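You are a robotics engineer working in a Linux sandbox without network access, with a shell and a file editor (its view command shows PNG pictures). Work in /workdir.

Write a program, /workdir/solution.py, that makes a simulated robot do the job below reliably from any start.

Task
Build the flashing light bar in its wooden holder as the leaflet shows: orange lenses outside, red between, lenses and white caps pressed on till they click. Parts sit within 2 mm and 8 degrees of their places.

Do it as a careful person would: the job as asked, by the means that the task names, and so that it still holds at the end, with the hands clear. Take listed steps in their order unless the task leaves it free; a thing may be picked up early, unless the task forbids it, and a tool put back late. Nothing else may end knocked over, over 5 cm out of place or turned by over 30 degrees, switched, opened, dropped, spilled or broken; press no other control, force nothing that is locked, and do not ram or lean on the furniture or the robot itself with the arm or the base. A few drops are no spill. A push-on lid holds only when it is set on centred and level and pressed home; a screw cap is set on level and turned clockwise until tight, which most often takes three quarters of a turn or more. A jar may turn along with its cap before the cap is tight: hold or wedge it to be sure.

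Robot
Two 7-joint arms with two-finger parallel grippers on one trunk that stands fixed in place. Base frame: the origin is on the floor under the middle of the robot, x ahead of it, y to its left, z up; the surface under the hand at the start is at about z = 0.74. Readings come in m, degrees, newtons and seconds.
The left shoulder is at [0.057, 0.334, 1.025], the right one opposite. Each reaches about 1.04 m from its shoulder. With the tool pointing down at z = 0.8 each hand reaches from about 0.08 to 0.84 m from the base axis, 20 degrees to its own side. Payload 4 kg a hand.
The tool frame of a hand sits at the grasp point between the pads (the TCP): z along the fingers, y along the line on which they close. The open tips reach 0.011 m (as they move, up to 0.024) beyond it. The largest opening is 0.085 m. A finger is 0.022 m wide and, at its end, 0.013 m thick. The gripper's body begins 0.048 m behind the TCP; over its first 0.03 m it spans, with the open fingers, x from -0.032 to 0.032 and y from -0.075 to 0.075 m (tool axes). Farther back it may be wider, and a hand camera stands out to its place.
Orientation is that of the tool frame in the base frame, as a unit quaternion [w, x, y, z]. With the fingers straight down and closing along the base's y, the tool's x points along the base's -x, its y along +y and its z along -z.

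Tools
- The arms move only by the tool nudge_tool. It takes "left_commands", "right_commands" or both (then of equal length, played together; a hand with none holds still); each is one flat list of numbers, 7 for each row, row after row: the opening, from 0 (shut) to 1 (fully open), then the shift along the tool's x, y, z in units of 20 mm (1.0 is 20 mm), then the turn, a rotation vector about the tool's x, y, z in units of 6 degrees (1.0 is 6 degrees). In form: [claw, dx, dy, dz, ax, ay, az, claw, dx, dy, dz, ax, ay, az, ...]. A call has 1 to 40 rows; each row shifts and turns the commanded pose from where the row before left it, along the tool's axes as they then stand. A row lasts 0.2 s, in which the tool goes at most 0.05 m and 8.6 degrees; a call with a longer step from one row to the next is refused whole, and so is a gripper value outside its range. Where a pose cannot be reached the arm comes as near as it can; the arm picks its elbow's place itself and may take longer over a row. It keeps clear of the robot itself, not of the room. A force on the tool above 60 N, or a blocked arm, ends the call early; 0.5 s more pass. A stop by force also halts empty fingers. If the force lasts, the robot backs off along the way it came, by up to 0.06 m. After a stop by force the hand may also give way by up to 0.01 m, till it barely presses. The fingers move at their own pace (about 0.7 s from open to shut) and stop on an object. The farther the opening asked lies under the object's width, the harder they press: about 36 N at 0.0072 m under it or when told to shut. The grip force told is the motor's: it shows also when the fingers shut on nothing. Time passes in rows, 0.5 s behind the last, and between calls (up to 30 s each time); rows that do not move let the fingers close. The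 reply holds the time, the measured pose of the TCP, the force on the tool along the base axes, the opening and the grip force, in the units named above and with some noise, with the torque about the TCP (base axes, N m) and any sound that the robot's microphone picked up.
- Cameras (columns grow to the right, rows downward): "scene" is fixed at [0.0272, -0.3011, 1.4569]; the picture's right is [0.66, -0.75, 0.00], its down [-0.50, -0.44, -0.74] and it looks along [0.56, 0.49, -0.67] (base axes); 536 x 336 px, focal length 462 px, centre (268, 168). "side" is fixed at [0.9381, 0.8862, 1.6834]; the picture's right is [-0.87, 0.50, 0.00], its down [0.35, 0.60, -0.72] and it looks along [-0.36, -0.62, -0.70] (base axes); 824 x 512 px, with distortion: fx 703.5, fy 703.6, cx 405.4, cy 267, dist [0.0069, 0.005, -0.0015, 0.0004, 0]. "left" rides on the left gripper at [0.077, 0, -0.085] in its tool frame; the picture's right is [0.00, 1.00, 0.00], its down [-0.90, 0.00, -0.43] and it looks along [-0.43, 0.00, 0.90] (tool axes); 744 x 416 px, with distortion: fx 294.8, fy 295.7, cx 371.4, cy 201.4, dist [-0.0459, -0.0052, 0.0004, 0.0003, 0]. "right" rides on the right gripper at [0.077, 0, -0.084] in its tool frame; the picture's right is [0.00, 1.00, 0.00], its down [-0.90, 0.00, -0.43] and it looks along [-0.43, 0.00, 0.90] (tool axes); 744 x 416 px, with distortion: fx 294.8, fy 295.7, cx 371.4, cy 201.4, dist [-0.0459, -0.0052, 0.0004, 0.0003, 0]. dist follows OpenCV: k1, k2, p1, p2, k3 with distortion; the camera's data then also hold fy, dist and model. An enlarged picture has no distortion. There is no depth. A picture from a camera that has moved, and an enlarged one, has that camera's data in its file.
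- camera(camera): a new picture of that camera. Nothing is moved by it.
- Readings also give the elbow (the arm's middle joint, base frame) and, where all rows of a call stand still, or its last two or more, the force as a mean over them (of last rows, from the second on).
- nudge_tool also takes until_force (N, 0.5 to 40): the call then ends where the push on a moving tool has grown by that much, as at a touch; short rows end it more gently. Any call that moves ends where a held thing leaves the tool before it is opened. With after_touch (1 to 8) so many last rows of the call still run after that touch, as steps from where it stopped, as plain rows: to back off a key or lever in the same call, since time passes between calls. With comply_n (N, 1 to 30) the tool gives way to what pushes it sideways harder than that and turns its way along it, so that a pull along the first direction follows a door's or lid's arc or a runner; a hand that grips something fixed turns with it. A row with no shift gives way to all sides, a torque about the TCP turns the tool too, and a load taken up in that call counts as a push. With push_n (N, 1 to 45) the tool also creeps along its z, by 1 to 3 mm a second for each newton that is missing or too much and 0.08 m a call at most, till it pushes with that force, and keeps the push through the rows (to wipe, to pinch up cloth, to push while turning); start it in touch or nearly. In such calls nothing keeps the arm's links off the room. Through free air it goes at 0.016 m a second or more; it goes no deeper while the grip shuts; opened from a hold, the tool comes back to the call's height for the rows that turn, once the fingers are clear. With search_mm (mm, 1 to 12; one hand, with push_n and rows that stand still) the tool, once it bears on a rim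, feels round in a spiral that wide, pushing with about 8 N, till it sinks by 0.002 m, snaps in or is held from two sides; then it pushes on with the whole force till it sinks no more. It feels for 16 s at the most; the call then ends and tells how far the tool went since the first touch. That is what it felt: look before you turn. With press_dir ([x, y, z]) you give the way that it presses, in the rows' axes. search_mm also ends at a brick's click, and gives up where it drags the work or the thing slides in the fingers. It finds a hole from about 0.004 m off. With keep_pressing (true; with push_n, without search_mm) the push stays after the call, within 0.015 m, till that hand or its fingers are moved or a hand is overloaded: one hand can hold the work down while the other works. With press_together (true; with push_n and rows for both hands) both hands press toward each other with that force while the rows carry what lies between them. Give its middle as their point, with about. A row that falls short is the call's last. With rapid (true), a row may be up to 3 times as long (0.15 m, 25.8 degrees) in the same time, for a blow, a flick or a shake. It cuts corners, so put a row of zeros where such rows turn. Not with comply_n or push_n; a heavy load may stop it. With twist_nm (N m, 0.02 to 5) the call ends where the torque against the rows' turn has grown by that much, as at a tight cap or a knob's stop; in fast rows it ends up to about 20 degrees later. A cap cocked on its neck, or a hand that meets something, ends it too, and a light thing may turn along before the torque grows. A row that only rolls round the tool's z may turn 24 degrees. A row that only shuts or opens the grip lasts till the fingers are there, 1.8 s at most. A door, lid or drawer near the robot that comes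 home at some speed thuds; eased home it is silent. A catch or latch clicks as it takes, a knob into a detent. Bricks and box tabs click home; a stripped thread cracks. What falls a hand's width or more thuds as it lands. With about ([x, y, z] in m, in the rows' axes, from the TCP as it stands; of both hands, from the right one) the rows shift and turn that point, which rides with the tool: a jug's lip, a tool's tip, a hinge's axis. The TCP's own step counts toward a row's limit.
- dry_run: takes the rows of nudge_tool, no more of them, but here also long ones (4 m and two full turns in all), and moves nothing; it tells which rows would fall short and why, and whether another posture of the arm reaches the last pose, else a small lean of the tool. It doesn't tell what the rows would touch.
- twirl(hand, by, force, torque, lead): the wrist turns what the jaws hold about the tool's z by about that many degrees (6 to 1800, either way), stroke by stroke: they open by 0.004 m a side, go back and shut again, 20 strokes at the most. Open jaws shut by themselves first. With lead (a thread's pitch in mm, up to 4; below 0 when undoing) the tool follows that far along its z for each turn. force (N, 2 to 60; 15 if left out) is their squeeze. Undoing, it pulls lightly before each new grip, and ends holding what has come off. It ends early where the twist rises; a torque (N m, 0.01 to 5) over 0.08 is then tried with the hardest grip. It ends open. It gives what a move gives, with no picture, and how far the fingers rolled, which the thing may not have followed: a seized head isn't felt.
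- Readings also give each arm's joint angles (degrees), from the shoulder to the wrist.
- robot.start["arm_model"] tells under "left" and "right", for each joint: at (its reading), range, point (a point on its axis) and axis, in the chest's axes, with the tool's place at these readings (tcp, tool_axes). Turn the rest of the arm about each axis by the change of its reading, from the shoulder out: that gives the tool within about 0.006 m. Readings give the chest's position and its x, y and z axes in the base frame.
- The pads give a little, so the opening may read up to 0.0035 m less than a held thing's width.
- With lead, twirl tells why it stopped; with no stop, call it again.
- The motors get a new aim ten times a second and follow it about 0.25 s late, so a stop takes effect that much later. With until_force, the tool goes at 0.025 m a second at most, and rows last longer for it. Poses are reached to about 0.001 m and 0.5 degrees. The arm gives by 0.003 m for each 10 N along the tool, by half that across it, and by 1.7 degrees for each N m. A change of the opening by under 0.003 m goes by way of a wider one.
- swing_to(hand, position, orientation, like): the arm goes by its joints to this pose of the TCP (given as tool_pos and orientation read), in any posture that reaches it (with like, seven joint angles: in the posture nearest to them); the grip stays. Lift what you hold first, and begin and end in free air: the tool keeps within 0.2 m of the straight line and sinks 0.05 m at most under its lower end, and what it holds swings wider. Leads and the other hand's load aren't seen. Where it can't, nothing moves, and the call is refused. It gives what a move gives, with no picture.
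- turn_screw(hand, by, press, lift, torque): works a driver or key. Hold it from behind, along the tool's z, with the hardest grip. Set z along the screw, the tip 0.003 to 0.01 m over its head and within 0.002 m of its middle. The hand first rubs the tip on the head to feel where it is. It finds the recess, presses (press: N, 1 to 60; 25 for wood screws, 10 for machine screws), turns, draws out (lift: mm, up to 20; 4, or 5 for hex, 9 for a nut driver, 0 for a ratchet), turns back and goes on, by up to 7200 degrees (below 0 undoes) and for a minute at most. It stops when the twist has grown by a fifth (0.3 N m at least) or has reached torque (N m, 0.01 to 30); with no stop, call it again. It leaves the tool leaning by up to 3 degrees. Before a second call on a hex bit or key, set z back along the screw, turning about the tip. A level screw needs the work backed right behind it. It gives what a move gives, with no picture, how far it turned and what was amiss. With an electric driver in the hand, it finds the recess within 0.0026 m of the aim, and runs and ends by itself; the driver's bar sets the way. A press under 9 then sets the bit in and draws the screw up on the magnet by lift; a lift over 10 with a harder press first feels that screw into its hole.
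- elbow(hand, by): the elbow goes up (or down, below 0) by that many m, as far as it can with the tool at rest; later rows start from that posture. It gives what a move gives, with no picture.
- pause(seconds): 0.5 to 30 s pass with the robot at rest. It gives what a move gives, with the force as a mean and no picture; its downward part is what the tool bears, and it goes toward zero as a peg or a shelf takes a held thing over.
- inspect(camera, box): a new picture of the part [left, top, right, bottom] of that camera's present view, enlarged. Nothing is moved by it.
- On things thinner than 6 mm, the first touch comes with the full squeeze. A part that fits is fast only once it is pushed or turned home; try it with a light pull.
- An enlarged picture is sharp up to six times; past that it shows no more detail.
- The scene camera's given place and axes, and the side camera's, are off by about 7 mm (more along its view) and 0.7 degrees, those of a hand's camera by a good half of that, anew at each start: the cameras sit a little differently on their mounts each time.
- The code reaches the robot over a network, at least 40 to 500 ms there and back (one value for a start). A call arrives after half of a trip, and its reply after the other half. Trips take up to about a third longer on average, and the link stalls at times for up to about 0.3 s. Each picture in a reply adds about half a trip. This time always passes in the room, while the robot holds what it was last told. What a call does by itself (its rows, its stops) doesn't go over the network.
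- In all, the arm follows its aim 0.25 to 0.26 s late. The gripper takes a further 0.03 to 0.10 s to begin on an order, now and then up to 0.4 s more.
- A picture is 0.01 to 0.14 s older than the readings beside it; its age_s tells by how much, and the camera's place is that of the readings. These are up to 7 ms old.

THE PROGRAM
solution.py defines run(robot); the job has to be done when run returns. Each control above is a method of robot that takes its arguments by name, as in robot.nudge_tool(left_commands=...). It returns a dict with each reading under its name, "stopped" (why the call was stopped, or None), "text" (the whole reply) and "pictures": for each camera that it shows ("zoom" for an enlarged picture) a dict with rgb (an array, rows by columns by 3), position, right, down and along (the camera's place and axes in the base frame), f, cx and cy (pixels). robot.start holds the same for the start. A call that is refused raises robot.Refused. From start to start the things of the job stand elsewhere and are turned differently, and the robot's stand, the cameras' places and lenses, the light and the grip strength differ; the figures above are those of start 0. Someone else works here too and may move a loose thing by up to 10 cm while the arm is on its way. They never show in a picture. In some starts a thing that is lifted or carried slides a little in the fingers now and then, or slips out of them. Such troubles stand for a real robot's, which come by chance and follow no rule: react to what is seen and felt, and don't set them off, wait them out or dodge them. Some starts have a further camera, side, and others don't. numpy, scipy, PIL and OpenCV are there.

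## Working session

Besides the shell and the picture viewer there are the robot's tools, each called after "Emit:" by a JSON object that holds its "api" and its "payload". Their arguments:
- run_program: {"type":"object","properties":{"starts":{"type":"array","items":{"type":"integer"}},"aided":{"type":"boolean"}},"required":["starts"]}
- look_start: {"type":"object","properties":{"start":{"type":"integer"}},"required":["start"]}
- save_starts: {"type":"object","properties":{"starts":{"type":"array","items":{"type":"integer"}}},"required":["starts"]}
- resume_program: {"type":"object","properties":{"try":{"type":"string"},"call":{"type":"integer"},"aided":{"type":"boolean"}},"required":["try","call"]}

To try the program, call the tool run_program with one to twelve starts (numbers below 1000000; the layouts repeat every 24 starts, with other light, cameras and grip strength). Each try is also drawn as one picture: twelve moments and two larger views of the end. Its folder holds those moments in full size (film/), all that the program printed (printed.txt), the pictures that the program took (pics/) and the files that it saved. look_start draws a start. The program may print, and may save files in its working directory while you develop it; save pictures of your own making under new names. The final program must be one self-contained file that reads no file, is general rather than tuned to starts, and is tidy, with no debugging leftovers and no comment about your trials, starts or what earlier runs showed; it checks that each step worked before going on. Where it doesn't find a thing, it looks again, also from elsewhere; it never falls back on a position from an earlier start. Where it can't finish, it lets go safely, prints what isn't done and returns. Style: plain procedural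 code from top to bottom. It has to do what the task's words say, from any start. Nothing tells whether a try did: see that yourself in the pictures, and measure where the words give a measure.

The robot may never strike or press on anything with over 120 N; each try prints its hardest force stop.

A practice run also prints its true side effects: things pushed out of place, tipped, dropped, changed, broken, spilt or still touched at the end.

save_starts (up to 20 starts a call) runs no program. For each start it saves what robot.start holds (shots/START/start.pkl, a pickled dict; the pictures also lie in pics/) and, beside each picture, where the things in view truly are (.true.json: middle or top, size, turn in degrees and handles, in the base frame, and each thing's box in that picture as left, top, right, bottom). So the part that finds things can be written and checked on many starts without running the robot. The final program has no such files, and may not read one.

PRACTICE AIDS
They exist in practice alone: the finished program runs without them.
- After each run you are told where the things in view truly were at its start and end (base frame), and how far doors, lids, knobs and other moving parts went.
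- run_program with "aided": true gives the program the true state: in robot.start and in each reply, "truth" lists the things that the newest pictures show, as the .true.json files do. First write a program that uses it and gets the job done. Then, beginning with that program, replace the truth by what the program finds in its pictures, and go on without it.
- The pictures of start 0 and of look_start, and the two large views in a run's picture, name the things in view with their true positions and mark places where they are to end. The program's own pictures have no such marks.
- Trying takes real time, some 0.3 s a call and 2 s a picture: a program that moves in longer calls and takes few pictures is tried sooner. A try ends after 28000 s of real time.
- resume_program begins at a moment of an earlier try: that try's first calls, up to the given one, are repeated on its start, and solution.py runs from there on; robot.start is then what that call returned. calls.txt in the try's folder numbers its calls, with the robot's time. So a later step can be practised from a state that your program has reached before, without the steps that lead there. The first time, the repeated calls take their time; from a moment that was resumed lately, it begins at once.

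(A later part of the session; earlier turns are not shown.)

```bash
cd /workdir; ls; wc -l src/*; cat src/10_base.py src/20_outline.py
```

```text
ba0.py
ba1.py
c1.py
c2.py
c3.py
collect.py
d1.py
dbg
dev.py
devlib.py
e1.py
e2.py
e3.py
e4.py
e5.py
e6.py
e7.py
ed.py
f1.py
f2.py
f3.py
f4.py
f5.py
f6.py
h1.py
h2.py
h3.py
h4.py
lg.sh
m1.py
m2.py
mk.sh
mont.py
p1.py
p2.py
pics
pl.py
runs
s1.py
shots
solution.py
src
start0
sv.py
tmp
tr.py
  290 src/10_base.py
  145 src/20_outline.py
  191 src/30_finding.py
  189 src/40_stock.py
  146 src/50_planning.py
  205 src/60_assembly.py
 1166 total
"""Builds the flashing light bar: flasher boards, front cover, post caps, lenses.

Each hand first calibrates its camera on the wooden holder. Every part is then looked at from just
above, gripped, looked at again in the fingers, and set in by touch. A part that lies askew, too far
away or too close to something is first set down on free mat and gripped anew.
"""
import functools
import itertools

import cv2
import numpy as np
from scipy.ndimage import gaussian_filter1d, map_coordinates
from scipy.spatial.transform import Rotation
from scipy.special import ndtr

MM = 0.001
UP = np.array([0.0, 0.0, 1.0])
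TABLE = 0.74
CARRY = TABLE + 0.085          # TCP height at which the fingers and their load clear the work
SIDE = {"left": 1, "right": -1}
FULL_OPENING = 85 * MM
ROW_UNITS = np.repeat([20 * MM, np.radians(6)], 3)
REACH = 0.72                   # shoulder to wrist, with the elbow still a little bent
YAW_RANGE = (-20, 280)         # of the left hand; the right one's is its mirror image
TOUCH = 4                      # N

arms = {}                      # what is known of each arm: its build, its camera, what it holds
now = {}                       # the newest readings
work = {}                      # the holder, the rest beside it, and where other things stand
parts = []                     # the parts that have been seen


class Trouble(Exception):
    """A step did not work as planned."""


# ---------------------------------------------------------------- frames

def rotation(vector):
    return cv2.Rodrigues(np.array(vector, float))[0]


def turn(axis, degrees):
    return rotation(np.radians(degrees) * np.asarray(axis))


def heading(degrees):
    return np.array([np.cos(np.radians(degrees)), np.sin(np.radians(degrees)), 0.0])


def bearing(vector):
    return np.degrees(np.arctan2(vector[1], vector[0]))


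def wrap(degrees):
    return (degrees + 180) % 360 - 180


def frame(position, axes=np.eye(3)):
    pose = np.eye(4)
    pose[:3, :3], pose[:3, 3] = axes, position
    return pose


def shifted(pose, shift):
    return frame(pose[:3, 3] + shift, pose[:3, :3])


def ahead(pose, length):
    return shifted(pose, pose[:3, 2] * length)


def nudged(pose, change):
    """The pose moved by six numbers along and about its own axes (m, radians)."""
    return pose @ frame(change[:3], rotation(change[3:6]))


def change_between(start, end):
    change = np.linalg.inv(start) @ end
    return np.append(change[:3, 3], Rotation.from_matrix(change[:3, :3]).as_rotvec())


def apply(pose, points):
    return np.asarray(points) @ pose[:3, :3].T + pose[:3, 3]


def distance(a, b, axes=3):
    return np.linalg.norm(a[:axes, 3] - b[:axes, 3])


def angle_between(a, b):
    return np.degrees(np.linalg.norm(change_between(a, b)[3:]))


def tilt_of(pose):
    return np.degrees(np.arccos(np.clip(pose[2, 2], -1, 1)))


def fingers_down(yaw, lean=0):
    """Tool axes with the fingers down, or leaning toward the heading yaw, which the camera faces."""
    return turn(UP, yaw) @ turn([0, 1, 0], 180 - lean)


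# ---------------------------------------------------------------- the arms

def note(reply):
    now.update(reply, heard=reply.get("heard"))
    now["clicked"] = now.get("clicked") or "snap" in str(reply.get("heard"))
    return reply


def tool_pose(hand):
    w, x, y, z = now[hand + "_orientation"]
    return frame(now[hand + "_tool_pos"], Rotation.from_quat([x, y, z, w]).as_matrix())


def opening(hand):
    return now[hand + "_grip_width"]


def tip_reach(width):
    """How far the finger tips stand beyond the TCP at an opening."""
    return np.interp(width / MM, [0, 21, 34, 48, 64, 85], [24.2, 24.2, 23.2, 21.2, 17.8, 11]) * MM


def set_up_arms(robot):
    note(robot.start)
    chest = frame(now["chest position"], np.array(now["chest axes"]).T)
    for hand in SIDE:
        model = robot.start["arm_model"][hand]
        picture = robot.start["pictures"][hand]
        arms[hand] = {
            "shoulder": apply(chest, model["point"][1]),
            "length": np.linalg.norm(np.subtract(model["tcp"], model["point"][5])),
            "width": FULL_OPENING, "load": None,
            "lens": picture, "fix": np.zeros(6),
            "mount": np.linalg.inv(tool_pose(hand)) @ make_view(picture)["pose"],
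        }


def stretch(hand, position, axes):
    wrist = position - axes[:3, 2] * arms[hand]["length"]
    return np.linalg.norm(wrist - arms[hand]["shoulder"], axis=-1)


def wrist_yaw(hand, axes):
    """The tool's yaw, counted along the way that this wrist can turn."""
    level = np.cross(axes[:3, 1], UP) if abs(axes[2, 1]) < abs(axes[2, 0]) else -axes[:3, 0]
    low = sum(YAW_RANGE) / 2 - 180
    return SIDE[hand] * ((SIDE[hand] * bearing(level) - low) % 360 + low)


def can_reach(hand, position, axes):
    """Whether the hand can work at that position (or those), and hover over it."""
    turnable = YAW_RANGE[0] <= SIDE[hand] * wrist_yaw(hand, axes) <= YAW_RANGE[1]
    return turnable & (np.maximum(stretch(hand, position, axes), stretch(hand, position + UP * 0.06, axes)) < REACH)


def path(hand, start, goal, step):
    """Poses from start to goal; the wrist turns the way that it can."""
    yaws = wrist_yaw(hand, start), wrist_yaw(hand, goal)
    leans = [Rotation.from_matrix(pose[:3, :3] @ fingers_down(yaw).T).as_rotvec()
             for pose, yaw in zip((start, goal), yaws)]
    swing = abs(yaws[1] - yaws[0]) + np.degrees(np.linalg.norm(leans[1] - leans[0]))
    count = int(max(distance(start, goal) / step, swing / 7.5)) + 1
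    return [frame(start[:3, 3] + (goal[:3, 3] - start[:3, 3]) * t,
                  rotation(leans[0] + (leans[1] - leans[0]) * t) @ fingers_down(yaws[0] + (yaws[1] - yaws[0]) * t))
            for t in np.arange(1, count + 1) / count]


def play(robot, hand, poses, **options):
    """Sends the poses as rows, counted from where the hand is."""
    for first in range(0, len(poses), 40):
        steps = [tool_pose(hand)] + poses[first:first + 40]
        rows = [[arms[hand]["width"] / FULL_OPENING, *change_between(a, b).round(6) / ROW_UNITS]
                for a, b in zip(steps, steps[1:])]
        if note(robot.nudge_tool(**{hand + "_commands": np.ravel(rows).tolist()}, **options))["stopped"]:
            break


def move(robot, hand, *goals, step=40 * MM, **options):
    poses = [tool_pose(hand)]
    for goal in goals:
        poses += path(hand, poses[-1], goal, step)
    play(robot, hand, poses[1:], **options)


def feel_toward(robot, hand, *goals):
    """Moves slowly by the goals, or till a touch; tells how far the hand is from the last, along its fingers."""
    move(robot, hand, *goals, step=5 * MM, until_force=TOUCH)
    return change_between(tool_pose(hand), goals[-1])[2]


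def set_fingers(robot, hand, width):
    arms[hand]["width"] = float(np.clip(width, 0, FULL_OPENING))
    play(robot, hand, [tool_pose(hand)])


def raised(pose, height=CARRY):
    return shifted(pose, UP * max(height - pose[2, 3], 0))


def check_load(hand):
    load = arms[hand]["load"]
    if load and opening(hand) < max(load["width"] / 2, arms[hand]["width"] + 0.7 * MM):
        arms[hand]["load"] = None
        forget(load["part"])
        work["lost at"] = tool_pose(hand)[:3, 3]
        raise Trouble(f"the {load['part']['name']} slipped out of the fingers")


def travel(robot, hand, goal):
    """Goes up, across and down to the goal, with the other hand out of the way."""
    for other in SIDE:
        if other != hand:
            park(robot, other)
    arms[hand]["parked"] = False
    move(robot, hand, raised(tool_pose(hand)), raised(goal), goal, goal)
    check_load(hand)
    if distance(tool_pose(hand), goal) > 12 * MM or angle_between(tool_pose(hand), goal) > 3:
        raise Trouble(f"the {hand} arm fell short of a pose")


def park(robot, hand, swing=False):
    """Takes the hand to its own side; by a swing, into a posture that leaves the wrist free to turn."""
    arm = arms[hand]
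    if arm.get("parked"):
        return
    goal = frame(arm["shoulder"] + [0.36, SIDE[hand] * 0.08, -0.02], fingers_down(SIDE[hand] * 60))
    x, y, z, w = Rotation.from_matrix(goal[:3, :3]).as_quat()
    if not swing:
        move(robot, hand, raised(tool_pose(hand), CARRY + 0.06), goal)
    try:
        note(robot.swing_to(hand=hand, position=goal[:3, 3].tolist(), orientation=[w, x, y, z],
                            like=[-25, 15, -20, 105, 5, 60, 100]))
    except robot.Refused:
        move(robot, hand, goal)
    arm["parked"] = True


# ---------------------------------------------------------------- cameras

def make_view(picture):
    axes = np.stack([picture["right"], picture["down"], picture["along"]], axis=1)
    told = frame(picture["position"], Rotation.from_matrix(axes).as_matrix())
    return dict(picture, told=told, pose=told)


def project(view, points, pose=None):
    """Pixel places (column, row) of points in the base frame."""
    pose = view["pose"] if pose is None else pose
    local = (np.asarray(points) - pose[:3, 3]) @ pose[:3, :3]
    depth = np.maximum(local[..., 2], 1e-3)
    x, y = local[..., 0] / depth, local[..., 1] / depth
    if "dist" in view:
        k1, k2, p1, p2, k3 = view["dist"]
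        r2 = np.minimum(x * x + y * y, 3.0)
        k = 1 + r2 * (k1 + r2 * (k2 + r2 * k3))
        x, y = (x * k + 2 * p1 * x * y + p2 * (r2 + 2 * x * x),
                y * k + 2 * p2 * x * y + p1 * (r2 + 2 * y * y))
    return np.stack([view["f"] * x + view["cx"] - 0.5,
                     view.get("fy", view["f"]) * y + view["cy"] - 0.5], axis=-1)


def look(robot, hand, points=None, margin=10):
    """A picture of the hand's camera, enlarged on the points if any are given."""
    arm = arms[hand]
    if points is None:
        picture = note(robot.camera(camera=hand))["pictures"][hand]
    else:
        pixels = project(arm["lens"], points, nudged(tool_pose(hand) @ arm["mount"], arm["fix"]))
        size = np.array(arm["lens"]["rgb"].shape[1::-1])
        span = size * np.clip(max((np.ptp(pixels, axis=0) + 2 * margin) / size), 1 / 6, 0.85)
        corner = np.clip((pixels.min(0) + pixels.max(0) - span) / 2, 0, size - span)
        box = [int(v) for v in (*corner, *(corner + span))]
        picture = note(robot.inspect(camera=hand, box=box))["pictures"]["zoom"]
    carried = tool_pose(hand) @ arm["mount"]
    return dict(make_view(picture), carried=carried, pose=nudged(carried, arm["fix"]),
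                tool=tool_pose(hand), opening=opening(hand))


def view_from(robot, hand, target, yaw, away, lean=0):
    """Takes the camera to where it sees the target from that far away, clear of the fingers."""
    across = heading(bearing(target - arms[hand]["shoulder"]) - 90)
    sight = arms[hand]["mount"][:3, 3] + away * np.array([-0.26, 0, 0.966])
    for degrees in range(lean, 60, 2):
        axes = turn(across, degrees) @ fingers_down(SIDE[hand] * yaw)
        if stretch(hand, target - axes @ sight, axes) < REACH:
            break
    travel(robot, hand, frame(target - axes @ sight, axes))


# ---------------------------------------------------------------- outlines in pictures

def warm(rgb):
    return (rgb[..., 0] - rgb[..., 2]) / (rgb[..., 0] + rgb[..., 2] + 16)


def cool(rgb):
    return -warm(rgb)


def colourful(rgb):
    return np.ptp(rgb, axis=-1) / (rgb.max(-1) + rgb.min(-1) + 16)


def dark(rgb):
    return -0.6 * np.log(rgb.max(-1) + 24)


def black(rgb):
    """Dark and without colour; shadows on the mat, however deep, don't count."""
    return dark(np.maximum(rgb, 110)) - colourful(rgb)


def white(rgb):
    return -dark(rgb) - 1.5 * colourful(rgb)


def block(length, width, low, high, x=0, y=0):
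    """Corners of a box, from its measures in mm."""
    return np.array([[x + i * length / 2, y + j * width / 2, z] for i in (-1, 1) for j in (-1, 1)
                     for z in (low, high)]) * MM


def lathe(*rings):
    """Corners of a round thing, from (diameter, height) pairs in mm."""
    return np.array([heading(angle) * diameter / 2 + UP * z for diameter, z in rings
                     for angle in range(0, 360, 10)]) * MM


def finger_corners(width, side):
    """Corners of one finger in the tool's frame, from its tip up to its knuckle."""
    levels = ((0, 11, 0, 13), (18, 11, 0, 15), (36, 12, 0, 22), (56, 18, -4, 36))
    return np.array([[x * half * MM, side * (width / 2 + y * MM), tip_reach(width) - back * MM]
                     for back, half, *faces in levels for x in (-1, 1) for y in faces])


def hidden(view):
    """The part of a hand camera's picture that the fingers cover."""
    if "hidden" not in view:
        view["hidden"] = np.zeros(view["rgb"].shape[:2], np.float32)
        for side in (-1, 1) if "tool" in view else ():
            corners = finger_corners(view["opening"], side)
            hull = cv2.convexHull(project(view, apply(view["tool"], corners)).astype(np.int32))
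            cv2.fillConvexPoly(view["hidden"], hull, 1)
            cv2.polylines(view["hidden"], [hull], True, 1, int(view["f"] / 30))
    return view["hidden"]


def sample(image, pixels):
    return map_coordinates(image, [pixels[..., 1], pixels[..., 0]], order=1, cval=np.nan)


def channel(view, tone):
    if tone not in view:
        view[tone] = tone(view["rgb"].astype(np.float32))
        view[tone][hidden(view) > 0] = np.nan
    return view[tone]


def silhouette(view, pose, corners, count=120):
    """Points along a convex thing's outline as the camera sees it, and their outward directions."""
    local = apply(np.linalg.inv(view["pose"]) @ pose, corners)
    flat = (local[:, :2] / np.maximum(local[:, 2:], 1e-3)).astype(np.float32)
    ring = cv2.convexHull(flat * 1000, returnPoints=False)[:, 0]
    ring = corners[np.append(ring, ring[0])]
    steps = np.diff(ring, axis=0)
    run = np.append(0, np.cumsum(np.linalg.norm(steps, axis=1)))
    places = (np.arange(count) + 0.5) / count * run[-1]
    side = np.searchsorted(run, places) - 1
    points = ring[side] + steps[side] * ((places - run[side]) / np.diff(run)[side])[:, None]
    outward = np.cross(steps[side], points - apply(np.linalg.inv(pose), view["pose"][:3, 3]))
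    return points, outward / np.linalg.norm(outward, axis=1, keepdims=True)


def find_edges(view, pose, corners, tone, span):
    """Searches across the outline for the step in tone: outline points, planes seen, share seen."""
    points, outward = silhouette(view, pose, corners)
    eye = apply(np.linalg.inv(pose), view["pose"][:3, 3])
    along = np.cross(points - eye, outward)
    along /= np.linalg.norm(along, axis=1, keepdims=True)
    offsets, spacing = np.linspace(-span, span, 49, retstep=True)
    lines = points[:, None] + outward[:, None] * offsets[:, None]
    profiles = np.mean([sample(channel(view, tone), project(view, apply(pose, lines + along[:, None] * d)))
                        for d in np.linspace(-0.6, 0.6, 5) * MM], axis=0)
    blur = max(np.linalg.norm(eye) / view["f"] / spacing, 1.5)
    steps = -gaussian_filter1d(profiles, blur, axis=1, order=1) * blur * 2.5
    visible = np.isfinite(steps).all(axis=1)
    steps[~visible] = 0
    peak = np.clip(steps.argmax(axis=1), 1, len(offsets) - 2)
    before, best, after = (steps[np.arange(len(peak)), peak + i] for i in (-1, 0, 1))
    found = (best > 0.05) & (best >= before) & (best >= after)
    offset = offsets[peak] + spacing / 2 * (before - after) / np.minimum(before - 2 * best + after, -1e-9)
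    planes = np.cross(along, points + outward * offset[:, None] - eye) @ pose[:3, :3].T @ view["pose"][:3, :3]
    planes /= np.linalg.norm(planes, axis=1, keepdims=True)
    return points[found], planes[found], visible.sum()


def edge_misses(camera, pose, edges):
    """How far, in mm, the outline points lie from the planes in which they were seen."""
    points, planes, _ = edges
    return (apply(np.linalg.inv(camera) @ pose, points) * planes).sum(axis=1) / MM


def solve(misses, change, rounds=8):
    """The change, in units of its expected size, that best removes the misses; big ones count little."""
    unit = np.eye(len(change))
    for _ in range(rounds):
        values = misses(change)
        slopes = np.array([misses(change + 0.004 * nudge) - values for nudge in unit]) / 0.004
        weighted = slopes / (1 + values ** 2)
        step = np.linalg.solve(weighted @ slopes.T + unit, weighted @ values + change)
        change = min((change - step * size for size in (0.5, 1, 2, 4)),
                     key=lambda x: x @ x + np.log1p(misses(x) ** 2).sum())
        if abs(step).max() < 0.004:
            break
    return change


def in_units(freedom):
    return np.append(np.multiply(freedom[:3], MM), np.radians(freedom[3:]))


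def fit_outline(views, pose, corners, tone, freedom, span):
    """Moves the pose till its outline fits; freedom is how far off it may be (mm, degrees)."""
    units, change = in_units(freedom), np.zeros(6)

    def misses(x):
        return np.concatenate([edge_misses(view["pose"], nudged(pose, x * units), edges) for view, edges in seen])
    for reach in (span, (span + 2) / 2, 2, 2):
        seen = [(view, find_edges(view, nudged(pose, change * units), corners, tone, reach * MM)) for view in views]
        change = solve(lambda x: misses(x) * 5 / reach, change)
    visible = sum(edges[2] for view, edges in seen)
    return nudged(pose, change * units), (abs(misses(change)) < 0.6).sum() / max(visible, 90)
```

```bash
cd /workdir; cat src/30_finding.py src/40_stock.py
```

```text
# ---------------------------------------------------------------- the things and how they are found

POCKETS = (-72, -24, 24, 72)   # along the bar, in mm like all measures of the things
POSTS = (-104, 104)
ROUND = ("cap", "lens")
HOLDER = block(255.2, 80.4, 1.2, 6.9)
PLATE = block(225.2, 52.2, 9.2, 12.8)
SHAPES = {
    "rest": block(230, 40, 0, 3),
    "flasher": block(34, 21, 0, 6),
    "cover": block(225.2, 52, 0.4, 14.9),
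    "cap": lathe((15, 0), (15, 11), (9, 14.1)),
    "lens": lathe((30, 0), (38.5, 4), (38.5, 14.5), (32.4, 16.5), (8, 20)),
}
OUTLINES = dict(SHAPES, cover=block(225.2, 51.6, 15.6, 15.6))
LOOKS = {                      # the tone that it has most of, at least how much, and the grid of the search in mm
    "cover": (black, -3.1, 4), "cap": (white, 2.75, 1), "lens": (warm, 0.55, 2), "rest": (white, 2.85, 4),
}
CHIP = np.array([-3.55, -1.15, 5.5]) * MM
BOARD_MARKS = (                # middle, size, turn, height over the board, darkness
    *((-14.53, 2.6 - 2.1 * i, 1.4, 1.4, 0, 0, 0.7) for i in range(4)),
    *((11.62, 2.65 - 2.1 * i, 1.4, 1.4, 0, 0, 0.7) for i in range(4)),
    *((-9.37 + 1.9 * i, 3.57, 1.4, 1.4, 0, 0, 0.7) for i in range(4)),
    *((1.82 + 1.9 * i, 3.43, 1.4, 1.4, 0, 0, 0.7) for i in range(2)),
    *((3.3 + 1.9 * i, -7.88, 1.4, 1.4, 0, 0, 0.7) for i in range(3)),
    *((x, y, 1.5, 1.5, 0, 0, 0.35) for x, y in ((-13.45, -5.95), (3, 8), (10.5, -1), (1.4, -7.7), (9.4, -7.8))),
    *((x, y, 0.7, 0.7, 0, 0, 0.6) for x, y in ((0, 2), (2, 2), (6, 2), (0, -2), (-8, -4), (14, -4))),
    *((15.15, y, 1.9, 3.8, 0, 0, 0.25) for y in (4.2, -0.6, -5.35)),
    *((15.15, y, 1.2, 2.9, 0, 0.5, -0.25) for y in (4.2, -0.6, -5.35)),
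    (-11.5, -1.35, 1.2, 2.6, 0, 0.2, 0.6), (3.4, 0.6, 1.2, 2.6, 0, 0.2, 0.6), (5.65, -4.35, 1.3, 2.7, 0, 0.3, 0.45),
    (10.2, 7.35, 2.4, 1.5, 30, 0.5, 1.1), (7.55, 5.2, 2.4, 1.5, 30, 0.5, 1.1), (-8.55, -7.25, 3.2, 1.7, 30, 0.5, 1.1),
    (-3.55, -1.15, 4.5, 7.4, 0, 0.3, 0.35), (-3.55, -1.15, 5.6, 4.2, 0, 0.7, 1.0),
)
BOARD_ATTITUDES = np.array([turn(heading(way), tilt) @ turn(UP, yaw) for yaw in range(0, 360, 12)
                            for tilt, ways in ((0, 1), (22, 6), (44, 10)) for way in np.arange(ways) * 360 / ways])


def on_grid(view, image, xs, ys, z):
    """The image as seen from above on a level plane; rows run along x."""
    points = np.stack(np.broadcast_arrays(xs[:, None], ys[None, :], z), axis=-1)
    return sample(image, project(view, points))


def disc(radius):
    return cv2.getStructuringElement(cv2.MORPH_ELLIPSE, (2 * radius + 1,) * 2)


def matches(view, tone, layers, middle, half, pixel, yaws=(0,), least=0.5):
    """Poses, best first, at which the picture seen from above looks like the layers' footprints."""
    outer = layers[0][0]
    rim = int(min(outer[:, 1].max() * 0.7, 12 * MM) / pixel)
    radius = int(np.linalg.norm(outer[:, :2], axis=1).max() / pixel) + rim + 1
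    xs, ys = (middle[i] + pixel * np.arange(-int(half[i] / pixel) - radius, half[i] / pixel + radius) for i in (0, 1))
    image = on_grid(view, cv2.GaussianBlur(channel(view, tone), (0, 0), 1.0), xs, ys, middle[2] + outer[:, 2].mean())
    known, image = np.float32(np.isfinite(image)), np.nan_to_num(image)
    scores = []
    for yaw in yaws:
        pattern = np.zeros((2 * radius + 1,) * 2, np.float32)
        for corners, value in layers:
            flat = np.round((corners @ turn(UP, yaw).T)[:, 1::-1] / pixel + radius).astype(np.int32)
            cv2.fillConvexPoly(pattern, cv2.convexHull(flat), value)
        weight = cv2.dilate(np.float32(pattern > 0), disc(rim + 1))
        weight /= weight.sum()
        share = np.maximum(cv2.filter2D(known, -1, weight), 0.1)
        i, ii, p, pp, ip = (cv2.filter2D(a, -1, weight * b) / share for a, b in (
            (image, 1), (image ** 2, 1), (known, pattern), (known, pattern ** 2), (image, pattern)))
        scores.append((ip - i * p) / np.sqrt((abs(ii - i * i) + 0.002) * (abs(pp - p * p) + 0.002)) * share ** 0.4)
    best = np.max(scores, axis=0)
    peaks = np.argwhere((best > least) & (best == cv2.dilate(best, disc(rim + 1))))
    peaks = [(i, j) for i, j in peaks if radius <= i < len(xs) - radius and radius <= j < len(ys) - radius]
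    return [frame([xs[i], ys[j], middle[2]], turn(UP, yaws[np.argmax([score[i, j] for score in scores])]))
            for i, j in sorted(peaks, key=lambda peak: -best[peak])[:60]]


def band_pass(image, blur):
    return np.tanh((cv2.GaussianBlur(image, (0, 0), blur) - cv2.GaussianBlur(image, (0, 0), 2.5 * blur)) / 0.15)


@functools.cache
def board_print(blur):
    """Points on a flasher's face, and the detail that a picture with that blur (mm) shows there."""
    x, y = np.meshgrid(np.arange(-17, 17, 0.1), np.arange(-10, 10, 0.1))
    darkness, z = np.zeros_like(x), np.zeros_like(x)
    for cx, cy, length, width, angle, height, strength in BOARD_MARKS:
        local = ((x - cx) + 1j * (y - cy)) * np.exp(-1j * np.radians(angle))
        outside = np.maximum(abs(local.real) - length / 2, abs(local.imag) - width / 2)
        darkness[outside < 0] = strength
        z[outside < 0.6 + height] = height
        if length == 1.4:
            darkness[outside < -0.3] = -0.2
    step = (slice(None, None, round(10 * blur)),) * 2
    x, y, z, detail = x[step], y[step], z[step], band_pass(darkness, 10 * blur)[step]
    keep = (abs(x) < 16.4 - blur) & (abs(y) < 9.3 - blur) & (abs(x) + abs(y) < 22.5 - blur)
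    keep &= ~((y > 5.2 - blur) & (x < 1.6))                      # the metal parts there glare
    if blur < 0.4:                                               # only the flat print is exact
        keep &= (z == 0) & (abs(detail) > 0.15)
    detail = detail[keep] - detail[keep].mean()
    return np.stack([x, y, z + 4.8], axis=-1)[keep] * MM, detail / np.linalg.norm(detail)


def pixels_per_mm(view, pose):
    return view["f"] * MM / distance(view["pose"], pose)


def print_misses(view, pose, blur):
    """A function that tells, for poses near this one, how the picture differs from the board's print."""
    points, detail = board_print(blur)
    key = max(round(blur * pixels_per_mm(view, pose) * 2) / 2, 0.5)
    if key not in view:
        view[key] = band_pass(-np.log(view["rgb"].astype(np.float32).mean(-1) + 10), key)

    def misses(poses):
        world = points @ np.swapaxes(poses[..., :3, :3], -1, -2) + poses[..., None, :3, 3]
        seen = np.nan_to_num(sample(view[key], project(view, world)))
        seen -= seen.mean(axis=-1, keepdims=True)
        return seen / (np.linalg.norm(seen, axis=-1, keepdims=True) + 1e-6) - detail
    return misses


def fit_print(view, pose, freedom, blurs):
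    """Moves a flasher's pose till its print fits; gives the pose and the correlation."""
    units, change = in_units(freedom), np.zeros(6)
    for blur in blurs:
        misses = print_misses(view, pose, blur)
        change = solve(lambda x: misses(nudged(pose, x * units)) * 20, change)
    fitted = nudged(pose, change * units)
    return fitted, 1 - (print_misses(view, pose, max(blurs[-1], 0.5))(fitted) ** 2).sum() / 2


def flasher_at(view, chip):
    """The best pose for a flasher whose chip may show at this point, and how well it fits."""
    poses = np.tile(np.eye(4), (len(BOARD_ATTITUDES), 1, 1))
    poses[:, :3, :3], poses[:, :3, 3] = BOARD_ATTITUDES, chip - BOARD_ATTITUDES @ CHIP
    scores = 1 - (print_misses(view, poses[0], 1.0)(poses) ** 2).sum(axis=1) / 2
    best = [i for i in np.argsort(-scores)[:5] if scores[i] > 0.53]
    rough = [fit_print(view, poses[i], (4, 4, 8, 25, 25, 15), (1.0,)) for i in best]
    fine = [fit_print(view, pose, (3, 3, 8, 15, 15, 8), (0.5, 0.25)) for pose, score in rough if score > 0.65]
    return max(fine, key=lambda fit: fit[1], default=(poses[0], 0))


def find(view, kind, middle, half):
    """Poses and scores of the things of that kind that lie in the view, about a point of the table."""
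    if kind == "flasher":
        chips = matches(view, dark, [(lathe((6, CHIP[2] / MM)), 1)], middle, half, 0.7 * MM)
        fits = [flasher_at(view, chip[:3, 3] + UP * CHIP[2]) for chip in chips]
        return sorted((fit for fit in fits if fit[1] > 0.66), key=lambda fit: -fit[1])
    tone, least, pixel = LOOKS[kind]
    corners, fits, span = OUTLINES[kind], [], 2 + 2 * pixel
    layers = [(corners, 1)] + [(lathe((31, 0)) + [x * MM, 0, 0], 0) for x in POCKETS if kind == "cover"]
    for pose in matches(view, tone, layers, middle, half, pixel * MM, [0] if kind in ROUND else range(-180, 0, 6)):
        inside = sample(channel(view, tone), project(view, apply(pose, corners * [0.8, 0.8, 0] + corners.max(0) * UP * 0.8)))
        if (inside > least).mean() >= 0.5 and all(distance(pose, other) > 12 * MM for other, _ in fits):
            fit = fit_outline([view], pose, corners, tone, (span, span, 0.3, 0.2, 0.2, 4), span)
            if fit[1] > 0.7:
                fits.append(fit)
    return sorted(fits, key=lambda fit: -fit[1])


def name_of(view, kind, pose):
    if kind != "lens":
        return kind
    pixels = project(view, apply(pose, lathe((14, 18), (26, 17))))
    red, green = (np.nanmedian(sample(view["rgb"][..., i].astype(np.float32), pixels)) for i in (0, 1))
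    return "orange lens" if green > 0.35 * red else "red lens"


def holder_in(view, middle, half):
    """The holder's rough pose, with its x axis toward the right of one who reads the leaflet, or None."""
    found = matches(view, warm, [(HOLDER, 1), (PLATE, 0.35)], middle, half, 6 * MM, range(-180, 0, 6), 0.6)
    return found[0] if found else None


def calibrate(views, holder, source, height_freedom):
    """Finds how the camera sits on the hand and where the holder is, from views of the holder."""
    units = np.append(in_units((5, 5, 5, 0.5, 0.5, 0.5)), in_units((10, 10, height_freedom, 0, 0, 3)))
    change = np.zeros(12)

    def misses(x):
        fix, pose = nudged(np.eye(4), (x * units)[:6]), nudged(holder, (x * units)[6:])
        return np.concatenate([edge_misses(view[source] @ fix, pose, edges) for view, edges in seen])
    for reach in (16, 10, 6, 3, 2, 2):
        fix, pose = (change * units)[:6], nudged(holder, (change * units)[6:])
        for view in views:
            view["pose"] = nudged(view[source], fix)
        seen = [(view, find_edges(view, pose, corners, tone, reach * MM))
                for view in views for corners, tone in ((HOLDER, warm), (PLATE, cool))[:1 + (reach < 5)]]
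        change = solve(lambda x: misses(x) * 5 / reach, change)
    score = (abs(misses(change)) < 0.6).sum() / max(sum(edges[2] for view, edges in seen), 400)
    return (change * units)[:6], nudged(holder, (change * units)[6:]), score


# ---------------------------------------------------------------- what lies where

STEPS = (                      # the leaflet's order: each part's name, place along the bar and height
    [("flasher", x, 14) for x in POCKETS],
    [("cover", 0, 14)],
    [("cap", x, 30) for x in POSTS],
    [(colour + " lens", x, 26) for colour, x in zip(("orange", "red", "red", "orange"), POCKETS)],
)
KINDS = ("flasher", "cover", "cap", "lens")
TILES = {"right": ((0.1, -0.11), (-0.1, -0.11)), "left": ((-0.1, 0.19), (0.1, 0.19))}
TILE = (0.125, 0.19)
CELL = 2 * MM                  # of the map of the table, which has the holder in its middle
MAP_HALF = 250


def slab(length, width, *heights, x=0, y=0):
    """Points all over level rectangles, from measures in mm."""
    xs, ys = (np.linspace(-size / 2, size / 2, int(size / 2) + 2) for size in (length, width))
    return np.stack(np.meshgrid(xs + x, ys + y, heights), axis=-1).reshape(-1, 3) * MM


SURFACES = {
    "holder": np.vstack([
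        slab(256, 80, 8), slab(226, 52, 14),
        *(slab(*size, x=x) for x in POSTS for size in ((38, 73, 13), (6, 6, 38))),
        *(slab(2.5, 27, 22, x=x + end) for x in POCKETS for end in (-19, 19)),
        *(slab(8, 2.5, 22, x=x + end, y=y) for x in POCKETS for end in (-16, 16) for y in (-12.3, 12.3))]),
    "rest": np.vstack([slab(230, 40, 3), slab(206, 12, 12)]),
    "flasher": slab(34, 21, 2, 4.8),
    "cover": slab(226, 52, 0, 16),
    "cap": np.vstack([SHAPES["cap"], lathe((15, 4), (15, 8))]),
    "lens": np.vstack([SHAPES["lens"], lathe((38.5, 9), (22, 19))]),
}


def middle_of_work():
    return work["holder"][:3, 3]


def on_table(point):
    return np.append(point[:2], middle_of_work()[2])


def loose_parts():
    return [part for part in parts if not part.get("seat")]


def obstacles(skipped=None, kinds=KINDS):
    """Points on everything known that a hand could meet."""
    things = [("holder", work["holder"])] + [("rest", pose) for pose, _ in work["rests"][:1]]
    things += [(part["kind"], part["pose"]) for part in parts if part is not skipped and part["kind"] in kinds]
    return np.vstack([apply(pose, SURFACES[kind]) for kind, pose in things])


def cells(points):
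    index = np.clip(np.round((points - middle_of_work())[..., :2] / CELL) + MAP_HALF, 0, 2 * MAP_HALF).astype(int)
    return index[..., 0], index[..., 1]


def covered(points, margin):
    area = np.zeros((2 * MAP_HALF + 1,) * 2, np.uint8)
    area[cells(points)] = 1
    return cv2.dilate(area, disc(round(margin / CELL))) > 0


def matlike(rgb):
    return (rgb[..., 1:].max(-1) - rgb[..., 0]) / (rgb.sum(-1) + 30)


def map_the_mat(view):
    """Notes where the view shows bare mat, or things that are known and so need no place in the map."""
    x, y, z = middle_of_work()
    span = CELL * np.arange(-MAP_HALF, MAP_HALF + 1)
    work["bare"] |= on_grid(view, cv2.blur(channel(view, matlike), (3, 3)), x + span, y + span, z) > 0.06
    work["bare"] |= covered(obstacles(), 10 * MM)


def clutter():
    """Where unknown things stand, or the mats end."""
    return cv2.morphologyEx(np.uint8(~work["bare"]), cv2.MORPH_OPEN, disc(4)) > 0


def settled(view, pose):
    """A flasher's pose with what the table tells about it, if it lies on the table."""
    sight = pose[:3, 3] - view["pose"][:3, 3]
    level = frame(apply(pose, [0, 0, 5 * MM]) - UP * 5 * MM, turn(UP, bearing(pose[:, 0])))
    pose = level if tilt_of(pose) < 5 else pose
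    gap = apply(pose, SHAPES["flasher"])[:, 2].min() - middle_of_work()[2]
    return shifted(pose, sight * gap / -sight[2]) if gap < 1.6 * MM else pose


def supported(pose):
    """Whether a flasher lies on the table or on something known; boards raised elsewhere belong to other work."""
    low = apply(pose, SHAPES["flasher"])[:, 2].min() - middle_of_work()[2]
    return low < 5 * MM or np.linalg.norm(obstacles(kinds=KINDS[1:]) - pose[:3, 3], axis=1).min() < 15 * MM


def take_stock(view, kind, middle, half):
    """Brings the list of loose parts of a kind up to date for what the view shows about a point."""
    seen = []
    for pose, score in find(view, kind, middle, half):
        pose = settled(view, pose) if kind == "flasher" else pose
        taken = [part for part in parts if part.get("seat") and part["kind"] == kind] + seen
        if (pose[0, 3] > middle_of_work()[0] + 0.25 or kind == "flasher" and not supported(pose)
                or any(same_place(kind, pose, part["pose"]) for part in taken)):
            continue
        known = [part for part in loose_parts() if part["kind"] == kind and same_place(kind, pose, part["pose"])]
        part = known[0] if known else {"kind": kind, "failed": [], "score": 0}
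        score *= pixels_per_mm(view, pose)
        if score > part["score"] or half != TILE:
            part.update(name=name_of(view, kind, pose), pose=pose, score=score)
        if not known:
            parts.append(part)
        seen.append(part)
    return seen


def same_place(kind, a, b):
    return distance(a, b, 2) < (0.12 if kind == "cover" else 1.8 * SHAPES[kind][:, 1].max())


def forget(part):
    parts[:] = [other for other in parts if other is not part]


def survey(robot, hand, target, kinds, yaw=0):
    view_from(robot, hand, target, yaw, 0.3)
    view = look(robot, hand, target + block(230, 360, 0, 0), 0)
    for kind in kinds:
        take_stock(view, kind, target, TILE)
    return view


def find_holder(robot):
    """The holder's rough pose, from the pictures of the start or else from views all over the table."""
    for picture in robot.start["pictures"].values():
        yield holder_in(make_view(picture), np.array([0.6, 0, TABLE]), (0.3, 0.5))
    for hand in SIDE:
        for x in (0.6, 0.45):
            target = np.array([x, SIDE[hand] * 0.15, TABLE])
            view_from(robot, hand, target, 0, 0.35)
            yield holder_in(look(robot, hand), target, (0.25, 0.35))


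def learn_holder(robot, hand, rough):
    """Looks at the holder from four sides, to learn where it is and how the camera sits on the hand."""
    views = []
    for yaw, along, away, lean in ((250, 50, 0.22, 0), (180, 0, 0.24, 0), (90, -50, 0.22, 0), (10, 0, 0.19, 28)):
        view_from(robot, hand, apply(rough, [SIDE[hand] * along * MM, 0, 10 * MM]), yaw, away, lean)
        views.append(look(robot, hand, apply(rough, block(280, 104, 0, 14))))
    holder = calibrate(views, rough, "told", 2)[1]               # the told camera poses give the height best,
    fix, holder, score = calibrate(views, holder, "carried", 0)  # those from the arm's readings the place
    if score > 0.7:
        arms[hand]["fix"] = fix
        work["holder"] = nudged(holder, change_between(holder, work.get("holder", holder)) / 2)
    return score > 0.7


def get_to_know(robot):
    """Calibrates both hands on the holder, and lists the parts around it."""
    if not any(rough is not None and learn_holder(robot, "right", rough) for rough in find_holder(robot)):
        raise Trouble("the wooden holder was not found")
    work.update(rests=[], bare=np.zeros((2 * MAP_HALF + 1,) * 2, bool))
    views = []
    for hand, tiles in TILES.items():
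        if hand == "left" and not any(learn_holder(robot, hand, work["holder"]) for _ in range(2)):
            raise Trouble("the left camera could not be calibrated")
        for x, y in tiles:
            target = middle_of_work() + [x, y, 0]
            views.append(survey(robot, hand, target, KINDS))
            work["rests"] = sorted(work["rests"] + find(views[-1], "rest", target, TILE), key=lambda fit: -fit[1])
    for view in views:
        map_the_mat(view)


def search(robot, kind, found):
    """Looks for a missing part till found() holds: where it was last, then all around the holder."""
    spots = [work.pop("lost at")] if "lost at" in work else []
    spots += [middle_of_work() + [x, y, 0] for tiles in TILES.values() for x, y in tiles]
    spots += [middle_of_work() + [x, y, 0] for x in (-0.08, 0.1) for y in (-0.25, 0.3)]
    for yaw in (0, 180):
        for spot in spots:
            hand = "left" if spot[1] > 0 else "right"
            survey(robot, hand, on_table(spot), [kind], yaw)
            if found():
                return True
    return False
```

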